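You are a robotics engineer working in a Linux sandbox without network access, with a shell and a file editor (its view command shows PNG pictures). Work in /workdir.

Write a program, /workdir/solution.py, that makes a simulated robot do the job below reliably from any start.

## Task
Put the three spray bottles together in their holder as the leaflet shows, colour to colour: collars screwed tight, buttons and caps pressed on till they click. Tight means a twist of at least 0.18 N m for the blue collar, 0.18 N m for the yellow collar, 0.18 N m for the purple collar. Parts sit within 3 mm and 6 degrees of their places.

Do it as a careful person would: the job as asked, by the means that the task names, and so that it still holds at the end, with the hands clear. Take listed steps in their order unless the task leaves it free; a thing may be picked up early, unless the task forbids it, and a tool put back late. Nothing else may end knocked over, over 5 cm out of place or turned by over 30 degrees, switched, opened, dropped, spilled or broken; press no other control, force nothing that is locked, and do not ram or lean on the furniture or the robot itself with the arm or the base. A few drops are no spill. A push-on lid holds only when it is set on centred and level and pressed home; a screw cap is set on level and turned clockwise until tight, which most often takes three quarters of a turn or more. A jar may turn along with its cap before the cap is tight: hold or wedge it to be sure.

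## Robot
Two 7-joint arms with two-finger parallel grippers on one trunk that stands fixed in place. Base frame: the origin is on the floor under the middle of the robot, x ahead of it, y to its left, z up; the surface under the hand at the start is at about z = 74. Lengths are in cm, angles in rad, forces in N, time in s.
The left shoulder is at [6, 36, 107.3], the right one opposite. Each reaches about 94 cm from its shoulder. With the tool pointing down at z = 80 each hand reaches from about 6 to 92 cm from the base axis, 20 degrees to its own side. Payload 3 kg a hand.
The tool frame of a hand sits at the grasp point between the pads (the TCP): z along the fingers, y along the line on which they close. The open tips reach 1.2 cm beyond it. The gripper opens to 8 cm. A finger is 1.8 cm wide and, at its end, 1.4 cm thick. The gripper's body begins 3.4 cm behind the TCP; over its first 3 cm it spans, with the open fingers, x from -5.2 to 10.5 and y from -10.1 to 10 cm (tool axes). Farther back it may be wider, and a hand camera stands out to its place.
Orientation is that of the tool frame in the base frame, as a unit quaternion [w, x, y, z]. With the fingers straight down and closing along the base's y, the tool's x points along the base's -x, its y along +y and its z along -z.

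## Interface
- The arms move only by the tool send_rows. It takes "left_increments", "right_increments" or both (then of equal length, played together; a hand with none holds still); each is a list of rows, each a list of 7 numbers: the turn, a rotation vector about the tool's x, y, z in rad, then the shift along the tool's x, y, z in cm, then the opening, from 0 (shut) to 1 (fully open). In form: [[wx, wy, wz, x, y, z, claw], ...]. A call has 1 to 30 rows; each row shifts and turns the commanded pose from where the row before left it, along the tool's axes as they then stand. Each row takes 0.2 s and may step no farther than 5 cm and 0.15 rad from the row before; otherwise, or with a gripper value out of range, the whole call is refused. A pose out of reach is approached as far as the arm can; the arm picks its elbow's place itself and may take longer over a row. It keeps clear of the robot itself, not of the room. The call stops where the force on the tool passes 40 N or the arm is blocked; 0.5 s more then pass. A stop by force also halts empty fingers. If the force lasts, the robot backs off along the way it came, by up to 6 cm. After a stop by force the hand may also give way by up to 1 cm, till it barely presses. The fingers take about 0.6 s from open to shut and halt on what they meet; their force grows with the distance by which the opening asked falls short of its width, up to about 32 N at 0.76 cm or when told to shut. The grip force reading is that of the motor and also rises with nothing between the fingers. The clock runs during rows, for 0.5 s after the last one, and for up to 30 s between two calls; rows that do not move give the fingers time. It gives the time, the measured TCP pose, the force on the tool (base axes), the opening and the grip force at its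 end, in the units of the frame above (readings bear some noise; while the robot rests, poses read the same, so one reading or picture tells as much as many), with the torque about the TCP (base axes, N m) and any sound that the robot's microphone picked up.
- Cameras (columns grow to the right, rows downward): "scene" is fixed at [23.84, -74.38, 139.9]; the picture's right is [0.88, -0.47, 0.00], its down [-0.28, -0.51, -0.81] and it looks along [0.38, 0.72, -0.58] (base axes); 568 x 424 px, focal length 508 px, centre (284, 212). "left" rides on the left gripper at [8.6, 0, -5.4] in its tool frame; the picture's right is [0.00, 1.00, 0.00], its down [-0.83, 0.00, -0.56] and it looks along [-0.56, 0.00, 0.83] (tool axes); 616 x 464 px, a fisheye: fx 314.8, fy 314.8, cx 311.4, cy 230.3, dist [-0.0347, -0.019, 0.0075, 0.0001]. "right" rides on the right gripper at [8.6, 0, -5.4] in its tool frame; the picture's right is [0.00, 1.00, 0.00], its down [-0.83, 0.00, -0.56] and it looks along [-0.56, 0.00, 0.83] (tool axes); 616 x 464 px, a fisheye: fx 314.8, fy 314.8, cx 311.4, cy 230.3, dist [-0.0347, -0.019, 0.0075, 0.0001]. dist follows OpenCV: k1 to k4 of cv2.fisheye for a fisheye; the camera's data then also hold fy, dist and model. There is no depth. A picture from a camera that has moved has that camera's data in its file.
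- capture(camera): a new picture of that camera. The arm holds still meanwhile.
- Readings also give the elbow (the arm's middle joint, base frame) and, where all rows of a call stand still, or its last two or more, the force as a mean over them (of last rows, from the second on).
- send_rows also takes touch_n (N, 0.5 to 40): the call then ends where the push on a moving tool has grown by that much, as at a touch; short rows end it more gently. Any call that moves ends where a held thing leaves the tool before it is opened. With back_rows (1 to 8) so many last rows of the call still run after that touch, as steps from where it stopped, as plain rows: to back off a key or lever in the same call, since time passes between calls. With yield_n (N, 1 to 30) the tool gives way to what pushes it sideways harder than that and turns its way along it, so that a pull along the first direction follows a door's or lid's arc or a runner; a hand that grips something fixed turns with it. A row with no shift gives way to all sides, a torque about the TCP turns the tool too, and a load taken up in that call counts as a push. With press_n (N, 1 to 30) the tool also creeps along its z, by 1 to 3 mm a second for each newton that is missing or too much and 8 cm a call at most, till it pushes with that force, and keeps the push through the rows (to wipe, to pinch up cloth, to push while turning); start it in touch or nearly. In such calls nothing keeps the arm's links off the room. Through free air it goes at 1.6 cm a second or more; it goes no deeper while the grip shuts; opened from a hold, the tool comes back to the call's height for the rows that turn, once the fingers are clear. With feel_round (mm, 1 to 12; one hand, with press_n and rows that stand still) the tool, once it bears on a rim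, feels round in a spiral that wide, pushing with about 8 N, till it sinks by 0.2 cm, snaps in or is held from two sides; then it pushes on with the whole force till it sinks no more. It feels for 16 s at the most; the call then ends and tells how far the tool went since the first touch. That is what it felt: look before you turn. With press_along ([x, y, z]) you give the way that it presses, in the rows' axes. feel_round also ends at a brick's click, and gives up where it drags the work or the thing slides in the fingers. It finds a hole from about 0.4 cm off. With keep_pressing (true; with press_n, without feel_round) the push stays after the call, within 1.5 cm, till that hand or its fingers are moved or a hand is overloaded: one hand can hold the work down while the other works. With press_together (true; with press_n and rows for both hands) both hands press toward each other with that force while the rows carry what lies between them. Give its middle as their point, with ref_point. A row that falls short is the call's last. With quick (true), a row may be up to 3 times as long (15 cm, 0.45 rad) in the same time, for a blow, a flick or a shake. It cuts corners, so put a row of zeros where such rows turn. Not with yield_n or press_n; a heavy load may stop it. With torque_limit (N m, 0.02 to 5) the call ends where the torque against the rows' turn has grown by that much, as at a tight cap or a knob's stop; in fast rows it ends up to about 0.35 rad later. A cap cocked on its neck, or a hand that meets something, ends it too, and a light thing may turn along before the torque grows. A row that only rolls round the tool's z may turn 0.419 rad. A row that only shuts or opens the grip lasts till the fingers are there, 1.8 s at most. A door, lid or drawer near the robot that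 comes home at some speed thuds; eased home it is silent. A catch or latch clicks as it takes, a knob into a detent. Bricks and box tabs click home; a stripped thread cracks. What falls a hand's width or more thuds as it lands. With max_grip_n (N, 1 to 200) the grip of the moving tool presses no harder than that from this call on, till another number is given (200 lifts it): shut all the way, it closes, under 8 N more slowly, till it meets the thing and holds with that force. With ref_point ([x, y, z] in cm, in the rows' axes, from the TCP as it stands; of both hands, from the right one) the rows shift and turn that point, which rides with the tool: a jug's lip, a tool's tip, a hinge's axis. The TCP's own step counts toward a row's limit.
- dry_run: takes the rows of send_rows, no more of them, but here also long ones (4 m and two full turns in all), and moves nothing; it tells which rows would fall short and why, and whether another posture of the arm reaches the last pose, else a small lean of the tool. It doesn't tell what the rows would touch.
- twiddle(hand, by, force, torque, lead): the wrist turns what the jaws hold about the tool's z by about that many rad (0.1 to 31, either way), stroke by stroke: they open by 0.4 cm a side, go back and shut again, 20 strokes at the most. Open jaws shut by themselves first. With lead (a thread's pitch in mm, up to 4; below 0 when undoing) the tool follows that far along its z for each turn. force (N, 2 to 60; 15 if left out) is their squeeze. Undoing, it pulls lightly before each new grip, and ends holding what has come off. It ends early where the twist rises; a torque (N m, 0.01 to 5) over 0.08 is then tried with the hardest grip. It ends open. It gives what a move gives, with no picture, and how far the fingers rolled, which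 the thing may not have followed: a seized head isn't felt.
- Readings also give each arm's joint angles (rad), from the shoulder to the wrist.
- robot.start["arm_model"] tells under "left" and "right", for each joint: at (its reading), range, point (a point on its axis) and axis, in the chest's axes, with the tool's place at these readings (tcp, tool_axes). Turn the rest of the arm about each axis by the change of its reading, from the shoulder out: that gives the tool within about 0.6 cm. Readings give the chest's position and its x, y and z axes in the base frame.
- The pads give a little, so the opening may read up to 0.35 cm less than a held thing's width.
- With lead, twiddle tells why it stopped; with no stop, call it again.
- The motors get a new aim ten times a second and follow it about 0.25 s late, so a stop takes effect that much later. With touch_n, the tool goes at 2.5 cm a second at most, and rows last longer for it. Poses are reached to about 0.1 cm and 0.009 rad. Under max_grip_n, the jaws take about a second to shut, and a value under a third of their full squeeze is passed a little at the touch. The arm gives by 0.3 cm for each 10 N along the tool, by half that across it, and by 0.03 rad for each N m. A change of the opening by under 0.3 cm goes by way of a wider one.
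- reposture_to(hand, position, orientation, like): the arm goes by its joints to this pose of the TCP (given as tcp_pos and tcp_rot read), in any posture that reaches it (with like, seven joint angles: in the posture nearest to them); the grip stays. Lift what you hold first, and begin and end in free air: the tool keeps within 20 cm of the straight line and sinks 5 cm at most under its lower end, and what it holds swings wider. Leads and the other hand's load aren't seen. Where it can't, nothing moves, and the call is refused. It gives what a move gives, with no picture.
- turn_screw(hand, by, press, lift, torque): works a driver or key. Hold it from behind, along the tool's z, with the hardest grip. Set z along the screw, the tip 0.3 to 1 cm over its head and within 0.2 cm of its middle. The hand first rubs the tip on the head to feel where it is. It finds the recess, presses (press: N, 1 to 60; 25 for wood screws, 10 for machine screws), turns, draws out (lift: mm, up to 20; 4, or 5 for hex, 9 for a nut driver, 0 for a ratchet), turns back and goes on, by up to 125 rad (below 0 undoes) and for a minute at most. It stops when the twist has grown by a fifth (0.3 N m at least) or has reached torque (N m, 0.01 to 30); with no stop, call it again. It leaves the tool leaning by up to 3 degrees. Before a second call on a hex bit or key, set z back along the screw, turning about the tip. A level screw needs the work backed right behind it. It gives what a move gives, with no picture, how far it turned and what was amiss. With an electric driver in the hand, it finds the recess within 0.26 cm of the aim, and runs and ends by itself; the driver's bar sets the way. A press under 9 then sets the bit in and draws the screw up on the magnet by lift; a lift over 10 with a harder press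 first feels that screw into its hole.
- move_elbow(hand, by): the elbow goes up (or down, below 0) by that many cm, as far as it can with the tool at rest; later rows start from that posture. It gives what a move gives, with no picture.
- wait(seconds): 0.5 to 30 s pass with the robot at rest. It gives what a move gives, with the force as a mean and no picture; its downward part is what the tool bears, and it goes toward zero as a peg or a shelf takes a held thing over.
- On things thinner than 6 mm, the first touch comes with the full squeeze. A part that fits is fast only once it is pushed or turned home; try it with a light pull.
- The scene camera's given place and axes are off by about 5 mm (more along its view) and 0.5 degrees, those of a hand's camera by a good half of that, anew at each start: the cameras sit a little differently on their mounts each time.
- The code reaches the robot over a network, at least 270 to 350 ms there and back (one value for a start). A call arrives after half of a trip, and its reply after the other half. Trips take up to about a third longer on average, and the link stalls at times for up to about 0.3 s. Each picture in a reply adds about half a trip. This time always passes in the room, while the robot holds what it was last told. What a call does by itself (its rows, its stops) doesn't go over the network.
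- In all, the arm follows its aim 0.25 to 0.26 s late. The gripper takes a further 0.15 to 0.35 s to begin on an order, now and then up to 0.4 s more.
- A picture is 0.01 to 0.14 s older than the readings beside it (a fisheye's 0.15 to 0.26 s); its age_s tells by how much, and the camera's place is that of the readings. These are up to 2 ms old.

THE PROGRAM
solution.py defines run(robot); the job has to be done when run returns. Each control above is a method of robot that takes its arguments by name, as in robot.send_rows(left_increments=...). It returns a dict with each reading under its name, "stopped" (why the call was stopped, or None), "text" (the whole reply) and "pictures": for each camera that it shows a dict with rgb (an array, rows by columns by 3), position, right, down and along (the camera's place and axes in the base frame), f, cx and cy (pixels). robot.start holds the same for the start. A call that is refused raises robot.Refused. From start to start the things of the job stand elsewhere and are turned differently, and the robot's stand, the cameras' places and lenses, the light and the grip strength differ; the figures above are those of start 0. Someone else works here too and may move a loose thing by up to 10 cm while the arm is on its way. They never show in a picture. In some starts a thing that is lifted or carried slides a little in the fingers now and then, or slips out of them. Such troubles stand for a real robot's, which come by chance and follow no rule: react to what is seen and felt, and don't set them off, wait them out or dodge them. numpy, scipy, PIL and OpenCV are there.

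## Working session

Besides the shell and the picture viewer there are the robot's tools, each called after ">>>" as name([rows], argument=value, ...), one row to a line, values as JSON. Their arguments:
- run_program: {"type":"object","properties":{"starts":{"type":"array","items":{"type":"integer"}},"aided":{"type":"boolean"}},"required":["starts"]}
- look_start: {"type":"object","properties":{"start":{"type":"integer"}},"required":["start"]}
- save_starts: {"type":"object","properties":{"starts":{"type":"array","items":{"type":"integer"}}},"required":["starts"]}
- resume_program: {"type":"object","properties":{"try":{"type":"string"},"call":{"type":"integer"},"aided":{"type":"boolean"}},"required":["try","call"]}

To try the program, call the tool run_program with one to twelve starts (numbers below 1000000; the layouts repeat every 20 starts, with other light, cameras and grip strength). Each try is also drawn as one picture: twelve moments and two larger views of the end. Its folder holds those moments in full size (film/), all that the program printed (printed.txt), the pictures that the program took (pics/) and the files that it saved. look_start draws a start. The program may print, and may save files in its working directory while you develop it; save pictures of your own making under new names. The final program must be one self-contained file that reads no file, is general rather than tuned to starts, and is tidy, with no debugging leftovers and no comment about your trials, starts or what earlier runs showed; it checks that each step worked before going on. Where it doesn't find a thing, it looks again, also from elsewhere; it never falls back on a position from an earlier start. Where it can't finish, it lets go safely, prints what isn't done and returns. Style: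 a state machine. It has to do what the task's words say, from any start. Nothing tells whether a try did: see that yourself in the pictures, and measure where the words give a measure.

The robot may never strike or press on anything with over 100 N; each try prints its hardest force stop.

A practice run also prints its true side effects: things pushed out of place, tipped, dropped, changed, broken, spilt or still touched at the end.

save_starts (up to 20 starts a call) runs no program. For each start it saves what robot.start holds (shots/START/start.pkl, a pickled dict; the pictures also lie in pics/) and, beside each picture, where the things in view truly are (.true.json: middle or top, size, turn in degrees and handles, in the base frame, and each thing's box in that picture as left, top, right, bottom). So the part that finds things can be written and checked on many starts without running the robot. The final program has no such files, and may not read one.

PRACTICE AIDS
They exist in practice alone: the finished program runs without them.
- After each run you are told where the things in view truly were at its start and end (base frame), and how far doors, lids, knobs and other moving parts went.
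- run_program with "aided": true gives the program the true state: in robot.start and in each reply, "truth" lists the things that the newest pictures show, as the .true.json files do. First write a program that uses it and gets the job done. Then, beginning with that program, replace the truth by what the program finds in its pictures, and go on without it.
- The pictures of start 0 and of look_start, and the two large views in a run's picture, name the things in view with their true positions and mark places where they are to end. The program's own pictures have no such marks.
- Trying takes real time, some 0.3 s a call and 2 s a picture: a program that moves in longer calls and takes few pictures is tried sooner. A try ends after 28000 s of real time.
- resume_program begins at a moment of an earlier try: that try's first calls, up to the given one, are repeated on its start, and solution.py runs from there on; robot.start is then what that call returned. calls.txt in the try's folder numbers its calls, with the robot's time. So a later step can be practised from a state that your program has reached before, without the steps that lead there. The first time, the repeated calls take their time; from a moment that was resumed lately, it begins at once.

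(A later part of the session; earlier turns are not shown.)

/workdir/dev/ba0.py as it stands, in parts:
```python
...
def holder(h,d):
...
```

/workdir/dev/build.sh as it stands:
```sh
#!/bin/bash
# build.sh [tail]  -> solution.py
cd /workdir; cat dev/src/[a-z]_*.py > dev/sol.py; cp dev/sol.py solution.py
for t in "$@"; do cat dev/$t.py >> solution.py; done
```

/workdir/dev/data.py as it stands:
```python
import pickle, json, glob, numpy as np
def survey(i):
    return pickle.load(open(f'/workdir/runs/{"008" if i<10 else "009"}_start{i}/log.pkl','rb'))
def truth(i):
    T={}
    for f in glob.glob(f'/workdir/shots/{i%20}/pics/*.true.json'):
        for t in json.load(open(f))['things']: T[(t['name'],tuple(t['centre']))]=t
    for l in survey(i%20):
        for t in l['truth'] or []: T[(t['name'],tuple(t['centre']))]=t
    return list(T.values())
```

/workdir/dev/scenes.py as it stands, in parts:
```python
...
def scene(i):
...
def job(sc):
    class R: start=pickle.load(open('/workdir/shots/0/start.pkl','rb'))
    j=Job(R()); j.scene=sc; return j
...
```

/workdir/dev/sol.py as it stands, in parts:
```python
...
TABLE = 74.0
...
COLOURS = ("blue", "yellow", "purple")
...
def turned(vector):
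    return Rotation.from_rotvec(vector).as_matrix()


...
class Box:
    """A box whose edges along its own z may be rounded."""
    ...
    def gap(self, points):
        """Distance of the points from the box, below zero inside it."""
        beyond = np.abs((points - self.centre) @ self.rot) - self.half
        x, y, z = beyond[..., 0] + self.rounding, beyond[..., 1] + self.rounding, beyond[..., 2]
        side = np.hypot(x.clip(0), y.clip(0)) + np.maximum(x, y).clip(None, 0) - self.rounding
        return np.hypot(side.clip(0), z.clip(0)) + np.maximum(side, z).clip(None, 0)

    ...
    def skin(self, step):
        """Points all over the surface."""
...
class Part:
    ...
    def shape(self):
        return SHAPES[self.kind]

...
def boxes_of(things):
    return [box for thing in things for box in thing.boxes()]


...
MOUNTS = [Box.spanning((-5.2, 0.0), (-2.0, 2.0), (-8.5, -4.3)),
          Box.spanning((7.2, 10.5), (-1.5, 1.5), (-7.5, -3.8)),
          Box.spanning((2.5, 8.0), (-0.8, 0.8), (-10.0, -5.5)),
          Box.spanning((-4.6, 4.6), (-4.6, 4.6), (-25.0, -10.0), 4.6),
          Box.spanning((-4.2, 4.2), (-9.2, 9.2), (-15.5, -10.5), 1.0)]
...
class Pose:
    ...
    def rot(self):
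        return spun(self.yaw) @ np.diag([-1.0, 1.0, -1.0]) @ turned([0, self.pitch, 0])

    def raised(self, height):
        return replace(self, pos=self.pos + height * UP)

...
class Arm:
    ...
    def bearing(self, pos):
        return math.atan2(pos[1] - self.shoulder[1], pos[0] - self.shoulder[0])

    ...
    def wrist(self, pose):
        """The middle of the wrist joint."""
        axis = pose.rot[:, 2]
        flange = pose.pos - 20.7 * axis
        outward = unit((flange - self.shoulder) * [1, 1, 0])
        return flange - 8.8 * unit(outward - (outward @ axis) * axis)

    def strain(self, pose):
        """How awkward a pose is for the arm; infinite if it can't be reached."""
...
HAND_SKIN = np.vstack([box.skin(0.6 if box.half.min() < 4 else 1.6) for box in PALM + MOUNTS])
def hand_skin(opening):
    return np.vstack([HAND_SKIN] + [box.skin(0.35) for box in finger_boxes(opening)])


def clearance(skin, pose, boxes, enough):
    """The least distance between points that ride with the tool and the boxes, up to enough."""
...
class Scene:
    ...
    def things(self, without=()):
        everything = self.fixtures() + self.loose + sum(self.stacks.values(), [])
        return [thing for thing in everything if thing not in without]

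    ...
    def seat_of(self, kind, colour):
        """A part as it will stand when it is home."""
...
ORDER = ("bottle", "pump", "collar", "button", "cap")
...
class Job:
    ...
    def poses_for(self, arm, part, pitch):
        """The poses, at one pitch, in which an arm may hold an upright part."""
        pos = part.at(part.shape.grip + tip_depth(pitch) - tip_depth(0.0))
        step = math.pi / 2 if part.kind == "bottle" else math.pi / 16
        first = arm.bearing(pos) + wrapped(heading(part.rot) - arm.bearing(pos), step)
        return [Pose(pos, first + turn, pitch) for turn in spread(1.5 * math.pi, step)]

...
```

```bash
cd /workdir; cat dev/src/d_job.py
```

```text
# ---------------------------------------------------------------- what is known of the table

class Scene:
    def __init__(self):
        self.holder = self.stand = self.leaflet = None
        self.loose = []                                     # parts on the table or in the stand
        self.stacks = {colour: [] for colour in COLOURS}    # parts in the pockets, lowest first
        self.doubt = np.zeros(WORKSPACE.shape[:2])          # cells that may hold something else

    def fixtures(self):
        return [thing for thing in (self.holder, self.stand, self.leaflet) if thing]

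    def things(self, without=()):
        everything = self.fixtures() + self.loose + sum(self.stacks.values(), [])
        return [thing for thing in everything if thing not in without]

    def note_doubts(self, bare):
        """Marks what is neither bare table nor a known thing; on the table it weighs more."""
        doubt = ~bare
        for box in boxes_of(self.things()):
            doubt &= box.gap(WORKSPACE + (TABLE + 0.3) * UP) > 1.5
        patches, _ = ndimage.label(bare)
        table = patches == np.bincount(patches[bare]).argmax()
        hull = cv2.convexHull(np.argwhere(table)[:, ::-1].astype(np.int32))
        inside = cv2.fillConvexPoly(np.zeros(bare.shape, np.uint8), hull, 1)
        self.doubt = ndimage.binary_opening(doubt, np.ones((3, 3))) * (0.15 + 0.85 * inside)

    def crowding(self, skin, pose, wrist, boxes):
        """How tight a pose is for the hand; infinite if it would touch something."""
        body = HAND_SKIN @ pose.rot.T + pose.pos
        room = min(clearance(skin, pose, boxes, 1.6), body[:, 2].min() - TABLE)
        if wrist[2] < TABLE + 22:
            room = min(room, min(box.gap(wrist) for box in boxes) - WRIST_RADIUS)
        if room < 0.3:
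            return math.inf
        low = body[body[:, 2] < TABLE + 11]
        cells = np.rint((low[:, :2] - WORKSPACE[0, 0, :2]) / CELL).astype(int)
        doubt = self.doubt[tuple(cells.clip(0, np.array(self.doubt.shape) - 1).T)].sum()
        return 2.0 * (1.6 - room) ** 2 + min(3.0, doubt / 80)

    def seat_of(self, kind, colour):
        """A part as it will stand when it is home."""
        stack = self.stacks[colour]
        pos = self.holder.pocket(colour) + SHAPES[kind].seat * UP
        if stack:
            pos[:2] = [part for part in stack if part.kind != "button"][-1].pos[:2]
        return Part(kind, "white" if kind in ("pump", "button") else colour, pos, self.holder.rot)


@dataclass(eq=False)
class Plan:
    arm: Arm
    grasp: Pose
    cost: float


def carried(part, pos, rot):
    """A part given in a frame, seen from outside that frame."""
    return replace(part, pos=pos + rot @ part.pos, rot=rot @ part.rot)


def within(part, pos, rot):
    """A part as seen from a frame."""
    return replace(part, pos=rot.T @ (part.pos - pos), rot=rot.T @ part.rot)


# ---------------------------------------------------------------- the state machine

class State(Enum):
    SURVEY = auto()
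    CALIBRATE = auto()
    MAP = auto()
    CHOOSE = auto()
    SEARCH = auto()
    APPROACH = auto()
    GRASP = auto()
    CARRY = auto()
    SEAT = auto()
    RELEASE = auto()
    SCREW = auto()
    RECOVER = auto()
    FINISH = auto()
    DONE = auto()


ORDER = ("bottle", "pump", "collar", "button", "cap")
SURVEY_POSES = ((44, 42, 0.35), (46, 14, 0.35), (58, 14, 0.0), (58, 38, 0.1))
PITCHES = (0.0, 0.2, -0.2, 0.35, -0.35, 0.5, -0.5, 0.65, 0.8)
HOVER = 7.0
FOUND = 0.6
ALIGNED = 0.08
THREAD_LEAD, THREAD_LENGTH = 0.3, 0.6
TIGHT = 0.18


class Job:
    def __init__(self, robot):
        self.robot = robot
        self.arms = [Arm(robot, "right"), Arm(robot, "left")]
        self.arm = None                 # the arm that is away from its home pose
        self.scene = Scene()
        self.views = []
        self.steps = [(kind, colour) for kind in ORDER for colour in COLOURS]
        self.undone = []
        self.setbacks = 0
        self.part = self.plan = self.held = None
        self.tried = []                 # grasps that were blocked

    def run(self):
        state = State.SURVEY
        while state is not State.DONE:
            try:
                state = getattr(self, state.name.lower())()
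            except Setback as setback:
                print(f"{state.name.lower()}: {setback}")
                state = State.RECOVER

    # ---- moving about

    def use(self, arm):
        """Only one arm at a time works over the table."""
        if self.arm not in (None, arm):
            self.travel(self.arm.home, FULL_OPENING)
        self.arm = arm

    def travel(self, goal, opening=None):
        """Goes up, across at the lowest safe height, and down to the goal."""
        arm, start = self.arm, self.arm.pose
        skin = hand_skin(max(arm.width, opening or 0))[::5]
        if self.held:
            skin = np.vstack([skin] + [box.skin(1.0) for box in self.held.boxes()])
        boxes = boxes_of(self.scene.things())
        radius = min(np.linalg.norm((pose.pos - arm.shoulder)[:2]) for pose in (start, goal))
        for z in [*np.arange(max(start.pos[2], goal.pos[2]), 110, 2.0), 110]:
            across = [start.towards(goal, k).at_height(z) for k in np.linspace(0, 1, 9)]
            for pose in across:
                outward = (pose.pos - arm.shoulder) * [1, 1, 0]
                pose.pos += unit(outward) * max(0.0, min(radius, 40) - np.linalg.norm(outward))
            if all(clearance(skin, pose, boxes, 2.0) >= 2.0 for pose in across):
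                break
        stopped = z > start.pos[2] + 0.2 and arm.follow(across[:1])
        if not stopped:
            if z > 92 and not self.held:
                arm.straighten()
            arm.opening = arm.opening if opening is None else opening
            far = max(np.linalg.norm(goal.pos - start.pos) / 4, abs(goal.yaw - start.yaw) / 0.13) > 8
            stopped = arm.follow((across[2::2] if far else across[-1:]) + [goal])
        self.check_grip()
        if stopped:
            raise Setback("the arm was stopped on its way")
        if np.linalg.norm(arm.pose.pos - goal.pos) > 1.5:
            raise Setback("the arm fell short")

    def check_grip(self):
        if self.held and self.arm.width < 0.4:
            self.held = None
            raise Setback(f"the {self.part} has left the fingers")

    def look_at(self, arm, point, twist, distance):
        """A picture of a point with the wrist at a given twist; None if no pose allows it."""
        boxes, skin = boxes_of(self.scene.things()), hand_skin(FULL_OPENING)[::5]
        for extra, pitch in itertools.product((0, 4, 9), (0.3, 0.1, 0.5, -0.15)):
            rot = Pose(point, arm.yaw_for(point, twist), pitch).rot
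            eye = point - (distance + extra) * rot @ arm.camera.seat_rot[:, 2]
            pose = Pose(eye - rot @ arm.camera.seat_pos, arm.yaw_for(point, twist), pitch)
            if arm.strain(pose) < 1.5 and clearance(skin, pose, boxes, 2.5) >= 2.5:
                self.use(arm)
                self.travel(pose, FULL_OPENING)
                return arm.look()
        return None

    def arms_by_distance(self, point):
        return sorted(self.arms, key=lambda arm: abs(np.linalg.norm((point - arm.shoulder)[:2]) - 52))

    def sweep(self, yaw):
        """Pictures of the whole table from both hands."""
        views = []
        for arm in sorted(self.arms, key=lambda arm: arm is not self.arm):
            self.use(arm)
            for x, y, pitch in SURVEY_POSES:
                self.travel(Pose(np.array([x, y * arm.side, 104.0]), yaw * arm.side, pitch), FULL_OPENING)
                views.append(arm.look())
        return views

    # ---- getting to know the table

    def survey(self):
        for arm in self.arms:
            self.arm = arm
            self.travel(arm.home, FULL_OPENING)
        scene = self.scene
        for yaw in (0.0, -0.6):
            self.views += self.sweep(yaw)
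            for arm in self.arms:
                arm.camera.learn_table([view for view in self.views if view.camera is arm.camera])
            scene.holder, scene.stand = find_holder(self.views), find_stand(self.views, Stand.SLOTS)
            scene.leaflet = find_leaflet(self.views, bare_table(self.views))
            if len(scene.fixtures()) == 3:
                break
        if scene.holder is None:
            print("the holder was not found")
            return State.FINISH
        return State.CALIBRATE

    def calibrate(self):
        scene = self.scene
        for arm in sorted(self.arms, key=lambda arm: arm is not self.arm):
            for twists in ((1.2, -0.2, -1.5, -2.7), (-2.0, -0.8, 0.6)):
                views = [self.look_at(arm, scene.holder.pos, twist, 25.0) for twist in twists]
                self.views += [view for view in views if view]
                own = [view for view in self.views if view.camera is arm.camera]
                holder, support = calibrate(arm.camera, own, scene.holder)
                if support > 0.8:
                    scene.holder = holder
                    break
        return State.MAP

    def map(self):
        self.add_parts(self.views, self.missing())
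        for point in self.hiding_places():
            if not self.missing():
                break
            self.views += self.look_round(point)
            self.add_parts(self.views, self.missing())
        self.scene.note_doubts(bare_table(self.views))
        return State.CHOOSE

    def missing(self):
        """Kind and colour of each part that is still needed and whose place isn't known."""
        needed = [(kind, self.scene.seat_of(kind, colour).colour) for kind, colour in self.steps]
        for part in self.scene.loose:
            if (part.kind, part.colour) in needed:
                needed.remove((part.kind, part.colour))
        return needed

    def add_parts(self, views, wanted, cells=WORKSPACE):
        scene = self.scene
        for kind, colour in dict.fromkeys(wanted):
            if kind != "pump":
                found = find_parts(views, kind, colour, scene.things(), cells)
            elif scene.stand:
                guesses = [Part(kind, colour, scene.stand.pos + scene.stand.rot @ [0, y, 0]) for y in Stand.SLOTS]
                found = [sight_part(views, guess, 1.0, scene.fixtures()) for guess in guesses]
            else:
                found = []
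            new = [part for part, score in found if score > FOUND
                   and all(np.linalg.norm(part.pos - other.pos) > 1.4 for other in scene.loose)]
            scene.loose += new[:wanted.count((kind, colour))]

    def hiding_places(self):
        """Points on the table from which to look again: round the tall things, then all over."""
        scene = self.scene
        places = [thing.pos + thing.rot @ [6, 0, 0] for thing in (scene.stand, scene.holder) if thing]
        places += [np.array([x, y, 0.0]) for x, y in ((35, -40), (35, 0), (35, 40), (70, 40), (70, 5), (70, -35))]
        return [np.r_[place[:2], TABLE] for place in places]

    def look_round(self, point, twists=(-2.8, -1.4)):
        views = []
        for twist in twists:
            looks = (self.look_at(arm, point, twist, 28.0) for arm in self.arms_by_distance(point))
            views += itertools.islice(filter(None, looks), 1)
        return views

    def search(self):
        """Looks for the step's part, first round its last known place, then everywhere."""
        scene, wanted = self.scene, self.wanted()
        places = self.hiding_places()
        if self.part:
            places.insert(0, np.r_[self.part.pos[:2], TABLE])
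        views = []
        for point in places:
            for twist in (-0.2, -2.6):
                views += self.look_round(point, [twist])
                if views:
                    self.add_parts(views, [wanted] * self.missing().count(wanted))
                if any((part.kind, part.colour) == wanted for part in scene.loose):
                    return State.CHOOSE
        return self.give_up("the part was not found")

    # ---- choosing what to do

    def wanted(self):
        seat = self.scene.seat_of(*self.steps[0])
        return seat.kind, seat.colour

    def advance(self):
        self.steps.pop(0)
        self.part, self.setbacks, self.tried = None, 0, []
        return State.CHOOSE

    def give_up(self, reason):
        """Leaves this step, and what would go on top of it, undone."""
        kind, colour = self.steps[0]
        self.undone.append(f"{kind} of the {colour} bottle: {reason}")
        self.undone += [f"{k} of the {c} bottle" for k, c in self.steps[1:] if c == colour]
        self.steps[1:] = [step for step in self.steps[1:] if step[1] != colour]
        return self.advance()

    def choose(self):
        if not self.steps:
            return State.FINISH
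        parts = [part for part in self.scene.loose if (part.kind, part.colour) == self.wanted()]
        if not parts:
            return State.SEARCH
        seat = self.scene.seat_of(*self.steps[0])
        plans = [(self.best_plan(part, seat), part) for part in parts]
        self.plan, self.part = min(plans, key=lambda item: item[0].cost)
        if math.isinf(self.plan.cost):
            return self.give_up("there is no room to grasp it")
        return State.APPROACH

    def poses_for(self, arm, part, pitch):
        """The poses, at one pitch, in which an arm may hold an upright part."""
        pos = part.at(part.shape.grip + tip_depth(pitch) - tip_depth(0.0))
        step = math.pi / 2 if part.kind == "bottle" else math.pi / 16
        first = arm.bearing(pos) + wrapped(heading(part.rot) - arm.bearing(pos), step)
        return [Pose(pos, first + turn, pitch) for turn in spread(1.5 * math.pi, step)]

    def best_pose(self, arm, poses, part, lift, bound=math.inf, extra=lambda pose: 0.0):
        """The pose with the least strain and crowding, and its cost."""
        things = [thing for thing in self.scene.things()
                  if not isinstance(thing, Part) or np.linalg.norm((thing.pos - part.pos)[:2]) > 0.8]
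        boxes, skin = boxes_of(things), hand_skin(part.shape.width + FINGER_ROOM)
        near = [thing for thing in things if np.linalg.norm(thing.pos - part.pos) < 25]
        ranked = [(max(arm.strain(pose), arm.strain(pose.raised(lift))) + extra(pose), pose) for pose in poses]
        best = poses[0], math.inf
        for cost, pose in sorted(ranked, key=lambda item: item[0]):
            if cost >= min(bound, best[1]):
                break
            eye, top = pose.pos + pose.rot @ arm.camera.seat_pos, part.at(max(0.3, part.shape.top - 2))[None]
            cost += 0.7 * sum(any(thing.covers(eye + rise * UP, top)[0] for thing in near) for rise in (0, HOVER))
            cost += self.scene.crowding(skin, pose, arm.wrist(pose), boxes)
            if cost < best[1]:
                best = pose, cost
        return best

    def best_plan(self, part, seat):
        """The arm and grasp that suit both picking the part up and putting it home."""
        best = Plan(None, None, math.inf)
        for pitch, arm in itertools.product(PITCHES, self.arms):
            def blocked(pose):
                return sum(5.0 for plan in self.tried if plan.arm is arm and abs(plan.grasp.yaw - pose.yaw) < 0.5
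                           and abs(plan.grasp.pitch - pose.pitch) < 0.25)
            cost = 2.5 * abs(pitch) + 0.3 * (arm is not self.arm)
            grasp, picking = self.best_pose(arm, self.poses_for(arm, part, pitch), part, 14, best.cost - cost, blocked)
            cost += picking
            cost += self.best_pose(arm, self.poses_for(arm, seat, pitch), seat, 10, best.cost - cost)[1]
            if cost < best.cost:
                best = Plan(arm, grasp, cost)
        return best

    # ---- picking up

    def resight(self, reach):
        """Updates the part's place from a new picture; tells how far off it was (None: gone)."""
        scene, old = self.scene, self.part
        part, score = sight_part([self.arm.look()], old, reach, scene.things(without=[old]))
        if score < FOUND:
            return None
        offset, turn = part.pos - old.pos, wrapped(heading(part.rot) - heading(old.rot), math.pi / 2)
        grasp = self.plan.grasp
        self.plan.grasp = Pose(grasp.pos + offset, grasp.yaw + turn, grasp.pitch)
        old.pos, old.rot = part.pos, spun(turn) @ old.rot
        return np.linalg.norm(offset) + 3 * abs(turn)

    def forget_part(self):
        print(f"the {self.part} is not where it was seen")
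        self.scene.loose.remove(self.part)
        self.setbacks += 1
        return State.SEARCH if self.setbacks < 8 else self.give_up("it could not be picked up")

    def approach(self):
        self.use(self.plan.arm)
        self.travel(self.plan.grasp.raised(HOVER), self.part.shape.width + FINGER_ROOM)
        off = self.resight(1.5)
        if off is None:
            return self.forget_part()
        return State.GRASP if off < 0.8 else State.CHOOSE

    def grasp(self):
        arm, part, plan = self.arm, self.part, self.plan
        stopped = arm.follow([plan.grasp.raised(HOVER - 1), plan.grasp.raised(0.25)], stride=1.0, touch_n=4)
        if stopped and arm.pose.pos[2] > plan.grasp.pos[2] + 0.6:
            self.tried.append(plan)
            raise Setback("the hand met something on its way down")
        off = self.resight(0.6)
        if off is None or off > 0.6:
            arm.shift(HOVER * UP, stride=3.0)
            return self.forget_part() if off is None else State.CHOOSE
        arm.follow([plan.grasp], touch_n=4)
        arm.set_opening(0.0, max_grip_n=200)
        if abs(arm.width - part.shape.width) > 0.35:
            raise Setback(f"the fingers did not close on the {part}")
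        view = arm.look()
        level = Pose(arm.pose.pos, arm.pose.yaw, 0.0).rot
        part = within(part, view.tool_pos, view.tool_rot)
        part.pos[1] = 0.0
        (part,), _ = fit([view], [carried(part, view.tool_pos, view.tool_rot)], (0.2, 0.1, 0, 0, 0, 0.03),
                         self.scene.things(without=[self.part]), level)
        self.scene.loose.remove(self.part)
        self.held = within(part, view.tool_pos, view.tool_rot)
        return State.CARRY

    # ---- putting home

    def holding_pose(self, seat, yaw):
        """The tool pose at which the held part stands upright on the seat."""
        axis = self.held.rot[:, 2]
        pose = Pose(seat.pos, yaw, math.atan2(axis[0], -axis[2]))
        return replace(pose, pos=seat.pos - pose.rot @ self.held.pos)

    def carry(self):
        arm, seat = self.arm, self.scene.seat_of(*self.steps[0])
        yaws = [pose.yaw for pose in self.poses_for(arm, seat, 0.0)]
        goal, cost = self.best_pose(arm, [self.holding_pose(seat, yaw) for yaw in yaws], seat, 10,
                                    extra=lambda pose: 0.03 * abs(pose.yaw - arm.pose.yaw))
        if math.isinf(cost):
            raise Setback(f"there is no room to put the {self.part} home")
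        self.travel(goal.raised(seat.shape.entry + 1.5))
        return State.SEAT

    def sight_held(self, view):
        """Where the held part is in the picture; it may have slid or tipped in the fingers."""
        blockers = self.scene.things()
        expected = carried(self.held, view.tool_pos, view.tool_rot)
        (part,), support = fit([view], [expected], (0.03, 0.03, 0.02, 0.004, 0.004, 0.01), blockers, view.tool_rot)
        if support < 0.65:
            slid, better = locate_held(view, expected, blockers)
            if better > support + 0.1:
                part, support = slid, better
                self.held = within(part, view.tool_pos, view.tool_rot)
        return part, support

    def sight_stack(self, view, colour, others=()):
        """Updates the places of the parts in a pocket; tells how well the picture bears them out."""
        scene = self.scene
        stack = scene.stacks[colour]
        blockers = scene.things(without=stack) + list(others)
        found, _ = locate([view], stack, 0.35, blockers)
        found, support = fit([view], found, (0.1, 0.1, 0, 0, 0, 0.04), blockers)
        if support > 0.45:
            for i, part in enumerate(found):
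                rest = blockers + found[:i] + found[i + 1:]
                (single,), own = fit([view], [part], (0.05, 0.05, 0, 0, 0, 0), rest)
                stack[i] = single if own > 0.6 and len(view.edges_of([single], rest)) > 28 else part
        return support

    def sight_target(self, view, held):
        """The held part's seat, by the pocket or by what stands in it as the picture shows them."""
        scene, (kind, colour) = self.scene, self.steps[0]
        if kind != "bottle":
            support = self.sight_stack(view, colour, [held])
            return scene.seat_of(kind, colour), support
        blockers = scene.things(without=[scene.holder]) + [held]
        found, _ = locate([view], [scene.holder], 0.35, blockers)
        (holder,), support = fit([view], found, (0.2, 0.2, 0, 0, 0, 0.01), blockers)
        holder = holder if support > 0.45 else scene.holder
        return Part(kind, colour, holder.pocket(colour), holder.rot), support

    def align(self, height, nudge):
        """Brings the held part over its seat, at a height above it, by what the camera shows.

        Returns the seat and the height of the grasp point at which the part is home.
        """
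        arm = self.arm
        for _ in range(4):
            view = arm.look()
            held, _ = self.sight_held(view)
            seat, _ = self.sight_target(view, held)
            error = seat.pos + nudge + height * UP - held.pos
            turn = wrapped(heading(seat.rot) - heading(held.rot), math.pi / 2) if held.kind == "bottle" else 0.0
            pose = self.holding_pose(seat, arm.pose.yaw + turn)
            if held.tilt < 0.03:
                pose = replace(pose, pos=arm.pose.pos + error - nudge - height * UP)
            goal = replace(pose, pos=pose.pos + nudge + height * UP)
            miss = np.linalg.norm(error[:2]) + 2 * abs(turn) + 0.2 * abs(error[2]) + 2 * held.tilt
            if miss > ALIGNED:
                way = [goal.at_height(arm.pose.pos[2]), goal] if error[2] < -1 else [goal]
                arm.follow(way, stride=1.0, touch_n=4)
                self.check_grip()
            if miss < 3 * ALIGNED:
                break
        return seat, pose.pos[2]

    def seat(self):
        arm, (kind, colour) = self.arm, self.steps[0]
        shape = SHAPES[kind]
        rest = THREAD_LENGTH if kind == "collar" else 0.0
        force = 8 if kind in ("button", "cap") else 3
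        for attempt in range(14):
            nudge = 0.04 * math.sqrt(max(0, attempt - 1)) * spun(2.4 * attempt)[:, 0]
            seat, home = self.align(shape.snug + 0.25, nudge)
            home += rest
            arm.shift((home - 0.6 - arm.pose.pos[2]) * UP, stride=0.25, touch_n=force)
            self.check_grip()
            if arm.pose.pos[2] > home + 0.25 and (kind == "bottle" or attempt % 4 == 3 and kind != "collar"):
                arm.shift(0.3 * UP)
                arm.rest(2, press_n=force + 4, feel_round=3, press_along=(arm.rot.T @ -UP).tolist())
                self.check_grip()
            if arm.pose.pos[2] < home + 0.25:
                self.scene.stacks[colour].append(replace(seat, pos=seat.pos + rest * UP))
                return State.RELEASE
            arm.shift((home - rest + shape.snug + 0.25 - arm.pose.pos[2]) * UP)
        raise Setback(f"the {self.part} does not go home")

    def release(self):
        arm, (kind, colour) = self.arm, self.steps[0]
        arm.set_opening(SHAPES[kind].width + FINGER_ROOM)
        self.held = None
        arm.shift(4.0 * UP, stride=2.0)
        self.inspect(colour)
        return State.SCREW if kind == "collar" else self.advance()

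    def inspect(self, colour):
        """Measures how the top part of a stack sits: its height above home, tilt and support."""
        scene, view = self.scene, self.arm.look()
        stack = scene.stacks[colour]
        self.sight_stack(view, colour)
        (top,), support = fit([view], stack[-1:], (0.05, 0.05, 0.3, 0.03, 0.03, 0), scene.things(without=stack[-1:]))
        return top.pos[2] - scene.seat_of(top.kind, colour).pos[2], top.tilt, support

    def screw(self):
        scene, (kind, colour) = self.scene, self.steps[0]
        collar = scene.stacks[colour][-1]
        plans = [Plan(arm, *self.best_pose(arm, self.poses_for(arm, collar, 0.0), collar, HOVER)) for arm in self.arms]
        plan = min(plans, key=lambda plan: plan.cost + 0.5 * (plan.arm is not self.arm))
        self.use(plan.arm)
        arm = self.arm
        self.travel(plan.grasp.raised(3.5), collar.shape.width + FINGER_ROOM)
        self.inspect(colour)
        collar = scene.stacks[colour][-1]
        arm.follow([replace(plan.grasp, pos=collar.at(collar.shape.grip))], stride=1.0, touch_n=4)
        arm.twiddle(16.0, 0.25)
        arm.set_opening(0.0, max_grip_n=200)
        for k in range(12):
            arm.send([[0, 0, 0.02, 0, 0, 0]] + [[0] * 6] * 2)
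            if arm.twist_felt > 0.28:
                break
        arm.set_opening(collar.shape.width + FINGER_ROOM)
        collar.pos = collar.pos - THREAD_LENGTH * UP
        arm.shift(4.0 * UP, stride=2.0)
        self.inspect(colour)
        return self.advance()

    # ---- when things go wrong, and the end

    def recover(self):
        arm = self.arm
        self.setbacks += 1
        if self.held:
            return State.DONE
        arm.look()
        arm.set_opening(min(FULL_OPENING, arm.width + FINGER_ROOM))
        arm.shift(6 * UP, stride=2.0)
        if self.part and self.part not in self.scene.loose:
            self.look_round(np.r_[arm.pose.pos[:2], TABLE], (-0.2, -2.6))
            return State.FINISH
        return State.CHOOSE if self.setbacks < 5 else self.give_up("too many setbacks")

    def finish(self):
        if self.arm:
            self.travel(self.arm.home, FULL_OPENING)
        self.undone += [f"{kind} of the {colour} bottle" for kind, colour in self.steps]
        print("not done: " + "; ".join(self.undone) if self.undone else "all three bottles are put together")
        return State.DONE


def run(robot):
    Job(robot).run()
```

```bash
cd /workdir; cat dev/trace.py; cat dev/scenes.py; cat dev/lg.py; cat dev/t_acc.py; ls shots | head -50; ls runs/017_start5
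```

```text
# ---- development tracing
import pickle as _pickle, time as _time, traceback as _tb, copy as _copy
np.set_printoptions(precision=2, suppress=True, linewidth=220)
_LOG, _JOB, _CALLS, _SEEN = [], [], [0], {}
_out = open('trace.txt', 'w')
def _say(*a):
    print(*a, file=_out, flush=True)
def _state(job):
    d = {k: v for k, v in job.__dict__.items() if k not in ('robot', 'arms', 'arm', 'views', 'plan', 'tried')}
    d['scene'] = dict(job.scene.__dict__, doubt=None)
    def plain(x):
        if isinstance(x, (Part, Holder, Stand, Leaflet)): return (type(x).__name__, _copy.deepcopy(x.__dict__))
        if isinstance(x, dict): return {k: plain(v) for k, v in x.items()}
        if isinstance(x, list): return [plain(v) for v in x]
        return x if isinstance(x, (int, float, str, tuple, np.ndarray, type(None))) else None
    return plain(d)
def _look(self):
    r = self.robot.capture(camera=self.name); pic = r['pictures'][self.name]; _CALLS[0] += 1
    v = View(pic, self.camera, self.width); v.n = len(_LOG)
    p = dict(pic); p['rgb'] = cv2.imencode('.jpg', np.asarray(pic['rgb']), [cv2.IMWRITE_JPEG_QUALITY, 98, cv2.IMWRITE_JPEG_SAMPLING_FACTOR, cv2.IMWRITE_JPEG_SAMPLING_FACTOR_444])[1]
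    _LOG.append(dict(cam=self.name, pic=p, p=self.pose.pos, R=self.rot, w=self.width, truth=r.get('truth'), call=_CALLS[0], tag=_JOB[1],
                     corr=self.camera.correction.copy(), seat=(self.camera.seat_pos, self.camera.seat_rot), tint=self.camera.table_tint, job=_state(_JOB[0])))
    tr = ''
    job = _JOB[0]
    if r.get('truth') and job.part and _JOB[1] not in ('map', 'search'):
        ts = [t for t in r['truth'] if job.part.kind in t['name'] and 'stand' not in t['name']]
        if ts:
            t = min(ts, key=lambda t: np.linalg.norm(np.array(t['centre']) - self.pose.pos)); tr = f"TRUE {t['centre']} foot {t['foot_top_z'][0]} yaw {t['yaw']} tilt {t['tilt']}"
            if job.held:
                c = v.tool_rot.T @ (np.array(t['centre']) - v.tool_pos); m = job.held.at((job.held.shape.top + job.held.shape.bottom) / 2)
                tr += f' DIN {c - m}' + (' SLIP' if np.linalg.norm(c - m) > 0.25 or t['tilt'] > 2 else '')
    for t in r.get('truth') or []:
        c = np.array(t['centre']); old = _SEEN.setdefault(t['name'], [])
        if all(np.linalg.norm(c - o) > 0.6 for o in old):
            near_hand = any(np.linalg.norm((c - a.pose.pos)[:2]) < 1.5 for a in job.arms) and _JOB[1] in ('seat', 'release', 'screw', 'carry')
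            if not near_hand and _JOB[1] not in ('survey', 'calibrate', 'map') and 'peg' not in t['name']: _say('   MOVED', t, [o.tolist() for o in old[:3]])
            old.append(c)
    _say(f'   look #{v.n} call {_CALLS[0]}', tr)
    return v
Arm.look = _look
_send = Arm.send
def _send2(self, steps, turn=0.0, **o):
    r = _send(self, steps, turn, **o); _CALLS[0] += 1
    ex = [l[:110] for l in self.reply['text'].split('\n') if not l.startswith(('time_s', 'left_', 'right_', 'chest', 'left joints', 'right joints', 'stops so far'))]
    ex = ['TOUCH' if 'changed by as much' in l else l for l in ex]
    _say(f"   {self.name[0]}{_CALLS[0]} t={self.reply['time_s']} n={len(steps)} p={self.pose.pos} y={self.pose.yaw:.2f} pt={self.pose.pitch:.2f} w={self.width} f={self.force.round(1)} mz={self.twist_felt} q35={self.joints[2]:.1f},{self.joints[4]:.1f}", *[f'{k}={x}' for k, x in o.items() if k != 'press_along'], *ex)
    return r
Arm.send = _send2
_tw = Arm.twiddle
def _tw2(self, *a):
    r = _tw(self, *a); _CALLS[0] += 1
    ex = [l[:160] for l in self.reply['text'].split('\n') if not l.startswith(('time_s', 'left_', 'right_', 'chest', 'left joints', 'right joints', 'stops so far'))]
    _say(f"   twiddle {_CALLS[0]} t={self.reply['time_s']} p={self.pose.pos} y={self.pose.yaw:.2f} w={self.width}", *ex)
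    return r
Arm.twiddle = _tw2
def _wrap(name, show):
    f = getattr(Job, name)
    def g(self, *a, **k):
        r = f(self, *a, **k); _say('  ', name, show(self, a, r)); return r
    setattr(Job, name, g)
def _wrap_state(name):
    f = getattr(Job, name)
    def g(self):
        _JOB[:] = [self, name]; _say(name.upper(), self.steps[:1], f'cpu {_time.process_time():.0f}'); return f(self)
    setattr(Job, name, g)
for _s in State:
    if _s is not State.DONE: _wrap_state(_s.name.lower())
_wrap('resight', lambda s, a, r: f'{r} {s.part.pos} {heading(s.part.rot):.2f}')
_wrap('sight_held', lambda s, a, r: f'{r[0].pos} tilt {r[0].tilt:.3f} sup {r[1]:.2f} inhand {within(r[0], a[0].tool_pos, a[0].tool_rot).pos} ref {s.held.pos}')
_wrap('sight_target', lambda s, a, r: f'{r[0].pos} sup {r[1]:.2f} err {(r[0].pos - a[1].pos)}')
_wrap('inspect', lambda s, a, r: f'{np.array(r)} stack {s.scene.stacks[a[0]][0].pos} {heading(s.scene.stacks[a[0]][0].rot):.3f}')
_wrap('best_plan', lambda s, a, r: f'{a[0]} {a[0].pos} cost {r.cost:.2f} ' + (f'{r.arm.name} yaw {r.grasp.yaw:.2f} pitch {r.grasp.pitch}' if r.arm else ''))
_calib = calibrate
def calibrate(c, v, h):
    r = _calib(c, v, h); _say('   calib', len(v), c.correction[:3], c.correction[3:] * 1000, r[0].pos, f'{heading(r[0].rot):.4f} {r[1]:.2f}'); return r
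_find = find_parts
def find_parts(views, kind, colour, *a):
    r = _find(views, kind, colour, *a); _say('   find', colour, kind, *[f'{p.pos[:2]} {s:.2f}' for p, s in r[:5]]); return r
_sight = sight_part
def sight_part(views, guess, reach, blockers):
    r = _sight(views, guess, reach, blockers)
    if _JOB[1] not in ('map', 'search') or guess.kind == 'pump': _say(f'   sight {guess} {r[0].pos} score {r[1]:.2f}')
    return r
_print = print
def print(*a, **k):
    _print(*a, **k)
    if 'file' not in k: _say('!!', *a)
def run(robot):
    try:
        Job(robot).run()
    except Exception:
        _say(_tb.format_exc()); raise
    finally:
        _pickle.dump(_LOG, open('log.pkl', 'wb'))
import sys; sys.path.insert(0,'/workdir/dev')
from lg import *
import data, os
def views(i):
    S=data.survey(i); cams={}; V=[]
    for l in S:
        if l['cam'] not in('left','right'): continue
        c=cams.setdefault(l['cam'],Camera(l['pic'],l['p'],l['R'])); V.append(View(l['pic'],c,8.0))
    for c in cams.values(): c.learn_table([v for v in V if v.camera is c])
    return V
def scene(i):
    f=f'/tmp/scene{i}.pkl'
    if not os.path.exists(f):
        V=views(i); bare=bare_table(V); pickle.dump((find_holder(V),find_stand(V,Stand.SLOTS),find_leaflet(V,bare),bare),open(f,'wb'))
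    sc=Scene(); sc.holder,sc.stand,sc.leaflet,bare=pickle.load(open(f,'rb'))
    for t in data.truth(i):
        n=t['name'].split(); 
        if n[-1] in SHAPES and len(n)==2:
            sc.loose.append(Part(n[1],'white' if n[0]=='spray' else n[0],np.r_[t['centre'][:2],83.7 if n[1]=='pump' else 74],spun(math.radians(t['yaw']))))
    sc.note_doubts(bare); return sc
def job(sc):
    class R: start=pickle.load(open('/workdir/shots/0/start.pkl','rb'))
    j=Job(R()); j.scene=sc; return j
if __name__=='__main__':
    import time
    for i in map(int,sys.argv[1:]):
        j=job(scene(i)); out=[]; t0=time.time()
        while j.steps:
            k,c=j.steps[0]; seat=j.scene.seat_of(k,c); parts=[p for p in j.scene.loose if (p.kind,p.colour)==j.wanted()]
            if not parts: out.append(f'NO {k}'); j.steps.pop(0); continue
            pl,p=min(((j.best_plan(p,seat),p) for p in parts),key=lambda x:x[0].cost)
            if pl.cost>3: out.append(f'{p} {p.pos[:2].round()} {pl.cost:.1f}'+(f' {pl.arm.name[0]} {pl.grasp.pitch}' if pl.arm else ''))
            j.arm=pl.arm; j.scene.loose.remove(p); j.scene.stacks[c].append(seat); j.steps.pop(0)
        print(i,f'{time.time()-t0:.0f}s','; '.join(out),flush=True)
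import sys,pickle,glob; sys.path.insert(0,'/workdir/dev')
import sol
from sol import *
from PIL import Image
np.set_printoptions(precision=2,suppress=True,linewidth=200)
def unplain(x):
    if isinstance(x,tuple) and len(x)==2 and x[0] in('Part','Holder','Stand','Leaflet'): return getattr(sol,x[0])(**x[1])
    if isinstance(x,dict): return {k:unplain(v) for k,v in x.items()}
    if isinstance(x,list): return [unplain(v) for v in x]
    return x
class Log:
    def __init__(s,run):
        s.L=pickle.load(open(sorted(glob.glob(f"/workdir/runs/{run}/log.pkl")+glob.glob(f"/workdir/runs/{run}_*/log.pkl"))[0],'rb')); s.cams={}
        for l in s.L:
            c=s.cams.setdefault(l['cam'],Camera.__new__(Camera)); c.seat_pos,c.seat_rot=l['seat']; c.correction=l['corr']; c.table_tint=l['tint']
    def __len__(s): return len(s.L)
    def __getitem__(s,i):
        l=s.L[i]; p=dict(l['pic']); p['rgb']=cv2.imdecode(p['rgb'],1); v=View(p,s.cams[l['cam']],l['w'])
        v.job=unplain(l['job']); v.scene=Scene(); v.scene.__dict__.update({k:x for k,x in v.job['scene'].items() if x is not None}); v.truth=l['truth']; v.tag=l['tag']; v.n=i; v.l=l
        return v
def crop(v,things,size=None,out=400,blockers=(),gain=1.3,centre=None):
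    uv=v.project(v.edges_of(things,blockers)[:,:3]) if things else np.zeros((0,2))
    if centre is not None: c=v.project(np.array(centre,float))
    elif len(uv): c=(uv.min(0)+uv.max(0))/2
    else: c=v.middle
    size=size or (np.ptp(uv,axis=0).max()/2+15 if len(uv) else 300); s=out/(2*size)
    M=np.array([[s,0,-(c[0]-size)*s],[0,s,-(c[1]-size)*s]])
    im=cv2.warpAffine(np.clip(v.rgb*gain,0,255).astype(np.uint8),M,(out,out),flags=cv2.INTER_CUBIC)
    for p in uv: cv2.circle(im,tuple((M@np.r_[p,1]*16).astype(int).tolist()),18,(255,0,0),-1,cv2.LINE_AA,4)
    im=im[::-1,::-1].copy(); cv2.putText(im,f'{getattr(v,"n","")} {getattr(v,"tag","")}',(3,12),0,.45,(255,255,0)); return im
def sheet(ims,cols=4,path='/tmp/a.png'):
    ims=list(ims); ims+=[ims[0]*0]*(-len(ims)%cols)
    Image.fromarray(np.vstack([np.hstack(ims[i:i+cols]) for i in range(0,len(ims),cols)])).save(path)
import sys; sys.path.insert(0,'/workdir/dev')
from lg import *
from collections import defaultdict
L=Log(sys.argv[1]); R=defaultdict(list)
def true(v,p):
    ts=[t for t in v.truth or [] if p.kind in t['name'] and 'stand' not in t['name']]
    ts=[t for t in ts if np.linalg.norm(np.array(t['centre'][:2])-p.pos[:2])<0.8]
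    return ts[0] if ts else None
for i in range(16,len(L)):
    v=L[i]; sc=v.scene
    if not v.job['steps']: continue
    held=[carried(v.job['held'],v.tool_pos,v.tool_rot)] if v.job['held'] else []
    ax=Pose(v.tool_pos,math.atan2(-v.tool_rot[0,1],v.tool_rot[1,1]),0).rot[:2,:2]
    stack=sc.stacks[v.job['steps'][0][1]]
    todo=[]
    if v.tag in('seat','release','screw'):
        for p in stack: todo.append((p,f'{p.kind} {v.tag} {v.job["steps"][0][0]}'+(' high' if held and held[0].pos[2]-sc.seat_of(*v.job['steps'][0]).pos[2]>held[0].shape.snug+1 else '')))
    if v.tag in('approach','grasp') and v.l['w']>v.job['part'].shape.width+.5: todo.append(([p for p in sc.loose if np.linalg.norm(p.pos-v.job['part'].pos)<.01][0],v.job['part'].kind+' '+v.tag))
    for p,key in todo:
        t=true(v,p)
        if not t: continue
        g=replace(p,pos=np.r_[t['centre'][:2],t['foot_top_z'][0]-p.shape.bottom if v.tag=='screw' else p.pos[2]])
        bl=sc.things(without=[p])+held
        (f,),s=fit([v],[g],(0.2,0.2,0,0,0,0.05*(p.kind=='bottle')),bl)
        if s>0: R[key].append(np.r_[(f.pos-g.pos)[:2]@ax,s,len(v.edges_of([f],bl))])
    if held and v.tag=='seat':
        t=true(v,held[0])
        if t and t['tilt']<3:
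            (f,),s=fit([v],held,(0.2,0.2,0,0,0,0),sc.things()); R['HELD '+f.kind].append(np.r_[(f.at((f.shape.top+f.shape.bottom)/2)-t['centre'])[:2]@ax,s,len(v.edges_of([f],sc.things()))])
for k in sorted(R): a=np.array(R[k]); print(f'{k:28s} n={len(a):2d} mean {a[:,:2].mean(0)} sd {a[:,:2].std(0)} sup {a[:,2].mean():.2f} min {a[:,2].min():.2f} pts {a[:,3].mean():.0f}')
0
1
10
11
12
13
14
15
16
17
18
19
2
3
4
5
6
7
8
9
calls.txt
film
film.png
log.pkl
pics
printed.txt
solution.py
trace.txt
```

View /workdir/start0/pics/000_scene.png

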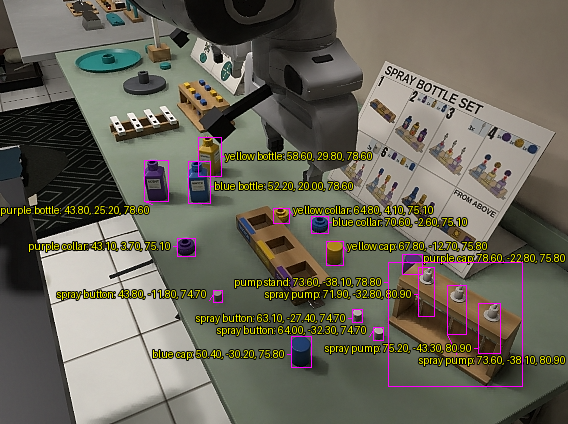

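```bash
cd /workdir; cat > /tmp/t2.py <<'EOF'
import sys; sys.path.insert(0,'/workdir/dev')
from scenes import *
import sol
cases=[(0,(64,-32)),(6,(59,-10)),(7,(38,-19)),(7,(68,-48)),(10,(44,-2)),(11,(54,-5)),(16,(39,-5)),(17,(53,-2)),(19,(50,-9))]
cam=Box(np.array([8.75,0,-5.6]),turned([0,-0.594,0]),np.array([1.3,1.5,1.25]))
print(np.unique((cam.skin(9)[:,[0,2]]).round(1),axis=0))
sol.MOUNTS[1]=cam; sol.HAND_SKIN=np.vstack([box.skin(0.6 if box.half.min() < 4 else 1.6) for box in sol.PALM + sol.MOUNTS])
for i,xy in cases:
    j=job(scene(i)); sc=j.scene
    p=min(sc.loose,key=lambda p:np.linalg.norm(p.pos[:2]-xy))
    for k in ORDER[:ORDER.index(p.kind)]:
        for c in COLOURS: sc.stacks[c].append(sc.seat_of(k,c))
        sc.loose=[q for q in sc.loose if q.kind!=k]
    print(i,p,p.pos[:2],'holder-rel',(p.pos-sc.holder.pos)[:2]@sc.holder.rot[:2,:2],'stand-rel',(p.pos-sc.stand.pos)[:2]@sc.stand.rot[:2,:2], 'leaf',(p.pos-sc.leaflet.pos)[:2]@sc.leaflet.rot[:2,:2])
    boxes=boxes_of(sc.things(without=[p])); skin=sol.hand_skin(p.shape.width+1.4); res=[]
    for pitch in np.arange(-.6,.85,.1):
        for arm in j.arms:
            for pose in j.poses_for(arm,p,pitch):
                tw=arm.side*(pose.yaw-arm.bearing(pose.pos))
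                if not -3.6<tw<2.0: continue
                body=sol.HAND_SKIN@pose.rot.T+pose.pos
                room=min(clearance(skin,pose,boxes,1.6),body[:,2].min()-TABLE)
                if room>0.2: res.append((room,pitch,arm.name[0],pose.yaw,tw,arm.strain(pose),arm.strain(pose.raised(14)),min(b.gap(arm.wrist(pose)) for b in boxes)))
    res.sort(key=lambda r:-r[0])
    for r in res[:2]+[r for r in res if max(r[5:7])<99][:2]: print('    room %.2f pitch %.1f %s yaw %.2f twist %.2f strain %.1f %.1f wrist %.1f'%r)
EOF
dev/build.sh trace; time python3 /tmp/t2.py; grep -h heard runs/017_start2/trace.txt | cut -c1-200
```

```text
[[ 7.  -5.3]
 [ 8.4 -7.4]
 [ 9.1 -3.8]
 [10.5 -5.9]]
0 button [ 64.  -32.3] holder-rel [  5.45 -24.8 ] stand-rel [-6.5   8.44] leaf [-21.78 -21.73]
    room 0.95 pitch 0.8 r yaw 3.49 twist -3.43 strain inf inf wrist 9.8
    room 0.95 pitch 0.8 l yaw -2.79 twist -1.93 strain inf inf wrist 12.0
6 button [ 59.3 -10.2] holder-rel [5.25 1.8 ] stand-rel [ 6.69 33.92] leaf [-13.56 -14.  ]
7 button [ 38.4 -18.6] holder-rel [-5.15 -6.6 ] stand-rel [-21.8   23.18] leaf [-29.72  -1.62]
7 button [ 68.  -47.7] holder-rel [ 24.45 -35.7 ] stand-rel [ 6.76 -6.94] leaf [ -1.61 -32.16]
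    room 0.76 pitch 0.7 r yaw -0.04 twist -0.15 strain 1.7 1.5 wrist 11.8
    room 0.76 pitch 0.7 l yaw -0.04 twist 0.89 strain inf inf wrist 5.2
    room 0.76 pitch 0.7 r yaw -0.04 twist -0.15 strain 1.7 1.5 wrist 11.8
    room 0.62 pitch -0.5 r yaw 2.91 twist -3.09 strain 0.1 0.1 wrist 15.5
10 blue cap [43.5 -2.4] holder-rel [-5.55 -0.4 ] stand-rel [-13.44  30.59] leaf [-22.6   -5.18]
    room 0.41 pitch -0.4 r yaw -0.03 twist 0.76 strain inf 0.2 wrist 19.2
    room 0.41 pitch -0.4 l yaw -0.03 twist 0.77 strain inf 0.2 wrist 18.8
    room 0.25 pitch -0.3 l yaw -0.03 twist 0.77 strain 0.6 0.1 wrist 17.9
11 button [53.5 -4.6] holder-rel [ 4.95 -2.1 ] stand-rel [-6.21 31.07] leaf [-19.42   1.86]
16 button [39.  -4.9] holder-rel [-4.55 -7.9 ] stand-rel [ 5.82 21.02] leaf [-16.92 -24.75]
17 yellow collar [53.  -2.1] holder-rel [-5.55 -0.1 ] stand-rel [-17.   29.4] leaf [-28.53  13.56]
    room 0.47 pitch -0.4 r yaw -0.01 twist 0.63 strain inf 0.2 wrist 17.6
    room 0.47 pitch -0.4 l yaw -0.01 twist 0.67 strain 1.0 0.2 wrist 19.8
    room 0.47 pitch -0.4 l yaw -0.01 twist 0.67 strain 1.0 0.2 wrist 19.8
19 button [49.6 -9.2] holder-rel [ 6.05 -7.2 ] stand-rel [-2.75 13.83] leaf [-18.54  -5.24]
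   l335 t=789.0 n=7 p=[43.94  1.57 87.19] y=0.58 pt=-0.00 w=1.39 f=[-0.1  0.7  0.3] mz=0.02 q35=0.1,-0.0 touch_n=8 heard: snap TOUCH
   r354 t=823.8 n=7 p=[43.82 -7.   87.5 ] y=0.59 pt=0.35 w=1.4 f=[-0.5  0.6  0.8] mz=0.01 q35=0.0,0.0 touch_n=8 heard: snap TOUCH
   r393 t=910.9 n=7 p=[ 43.75 -15.53  87.52] y=0.39 pt=0.49 w=1.4 f=[ 0.9 -1.5  0.7] mz=0.02 q35=-0.0,0.0 touch_n=8 heard: snap TOUCH
   l463 t=1067.9 n=7 p=[44.15  1.29 87.36] y=-0.20 pt=-0.36 w=3.07 f=[-1.7  0.1 -1.2] mz=0.06 q35=0.1,-0.9 touch_n=8 heard: snap TOUCH
   l500 t=1139.1 n=7 p=[ 43.78 -15.59  87.25] y=-0.98 pt=-0.20 w=3.04 f=[-0.5  0.7  0.2] mz=0.02 q35=0.5,-0.5 touch_n=8 heard: snap TOUCH
real	0m46.417s
user	0m45.098s
sys	0m0.472s
```

```bash
cd /workdir; grep -n "^SEAT \[('cap', 'yellow')" -A32 runs/017_start2/trace.txt | cut -c1-210 | head -60; cat dev/data.py
```

```text
908:SEAT [('cap', 'yellow')] cpu 129
909-   look #153 call 478 TRUE [43.8, -6.9, 90.6] foot 88.7 yaw -146.0 tilt 0 DIN [ 0.07  0.05 -0.08]
910-   sight_held [43.86 -6.95 88.71] tilt 0.008 sup 0.82 inhand [-0.54 -0.05  2.74] ref [-0.57 -0.03  2.73]
911-   sight_target [43.82 -7.06 84.5 ] sup 0.81 err [-0.04 -0.11 -4.21]
912-   r479 t=1098.2 n=5 p=[43.82 -6.98 88.29] y=0.59 pt=0.20 w=3.05 f=[ 0.1 -0.4  0. ] mz=0.0 q35=0.1,0.0 touch_n=4
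913-   look #154 call 480 TRUE [43.7, -7.0, 87.4] foot 85.6 yaw -146.0 tilt 0 DIN [ 0.07  0.07 -0.04]
914-   sight_held [43.76 -7.05 85.54] tilt 0.006 sup 0.88 inhand [-0.53 -0.04  2.74] ref [-0.57 -0.03  2.73]
915-   sight_target [43.78 -7.03 84.5 ] sup 0.77 err [ 0.02  0.02 -1.04]
916-   r481 t=1101.1 n=7 p=[43.87 -6.92 87.39] y=0.59 pt=0.20 w=3.05 f=[-0.6  0.1  2. ] mz=0.0 q35=0.1,0.0 touch_n=8 TOUCH
917-RELEASE [('cap', 'yellow')] cpu 129
918-   r482 t=1102.5 n=2 p=[43.75 -6.98 87.37] y=0.59 pt=0.20 w=4.57 f=[-0.7 -0.4 -0.2] mz=0.02 q35=0.1,0.0
919-   r483 t=1103.8 n=3 p=[43.67 -7.03 91.41] y=0.59 pt=0.20 w=4.57 f=[-0.1  0.  -0.5] mz=-0.02 q35=0.1,0.0
920-   look #155 call 484 TRUE [43.8, -7.0, 86.5] foot 84.6 yaw -148.0 tilt 0
921-   inspect [0.18 0.02 0.82] stack [43.81 -7.07 74.8 ] -0.022
922-CHOOSE [('cap', 'purple')] cpu 130
923-   best_plan purple cap [35.07 -7.08 74.  ] cost 2.52 left yaw 0.00 pitch -0.2
924-APPROACH [('cap', 'purple')] cpu 133
925-   r485 t=1109.9 n=4 p=[ 43.63  -6.94 106.08] y=0.59 pt=0.20 w=4.57 f=[-0.2  0.8 -1. ] mz=0.0 q35=0.1,0.0
926-   r486 t=1113.3 n=13 p=[ 42.03 -47.91 105.8 ] y=0.00 pt=0.01 w=8.0 f=[-0.5 -0.1 -1.1] mz=-0.01 q35=-0.4,-0.2
927-   l487 t=1118.5 n=22 p=[35.04 -7.19 83.56] y=0.00 pt=-0.20 w=4.45 f=[-0.4 -0.1  0.9] mz=-0.01 q35=0.3,-0.7
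928-   look #156 call 488 TRUE [35.1, -7.0, 75.8] foot 74.0 yaw 90.0 tilt 0
929-   sight purple cap [35.12 -7.09 74.  ] score 0.81
930-   resight 0.052621559186487 [35.12 -7.09 74.  ] 0.00
931-GRASP [('cap', 'purple')] cpu 134
932-   l489 t=1122.6 n=7 p=[35.22 -7.03 77.18] y=0.00 pt=-0.21 w=4.45 f=[0.1 0.5 0.2] mz=-0.01 q35=0.2,-0.9 touch_n=4
933-   look #157 call 490 TRUE [35.1, -7.0, 75.8] foot 74.0 yaw 90.0 tilt 0
934-   sight purple cap [35.22 -7.08 74.  ] score 0.63
935-   resight 0.10417567494413768 [35.22 -7.08 74.  ] 0.00
936-   l491 t=1124.0 n=1 p=[35.22 -7.07 76.69] y=-0.01 pt=-0.20 w=4.45 f=[ 0.8 -0.7 -0.5] mz=-0.05 q35=0.2,-0.9 touch_n=4
937-   l492 t=1126.1 n=2 p=[35.2  -7.06 76.69] y=-0.01 pt=-0.20 w=3.04 f=[ 0.5  0.  -0.1] mz=-0.03 q35=0.2,-0.9 max_grip_n=200
938-   look #158 call 493 TRUE [35.1, -7.1, 75.9] foot 74.0 yaw 90.0 tilt 0
939-CARRY [('cap', 'purple')] cpu 134
940-   l494 t=1128.5 n=5 p=[35.14 -7.32 93.49] y=-0.01 pt=-0.20 w=3.04 f=[-0.2  0.5 -0.1] mz=-0.01 q35=0.4,-0.4
import pickle, json, glob, numpy as np
def survey(i):
    return pickle.load(open(f'/workdir/runs/{"008" if i<10 else "009"}_start{i}/log.pkl','rb'))
def truth(i):
    T={}
    for f in glob.glob(f'/workdir/shots/{i%20}/pics/*.true.json'):
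        for t in json.load(open(f))['things']: T[(t['name'],tuple(t['centre']))]=t
    for l in survey(i%20):
        for t in l['truth'] or []: T[(t['name'],tuple(t['centre']))]=t
    return list(T.values())
```

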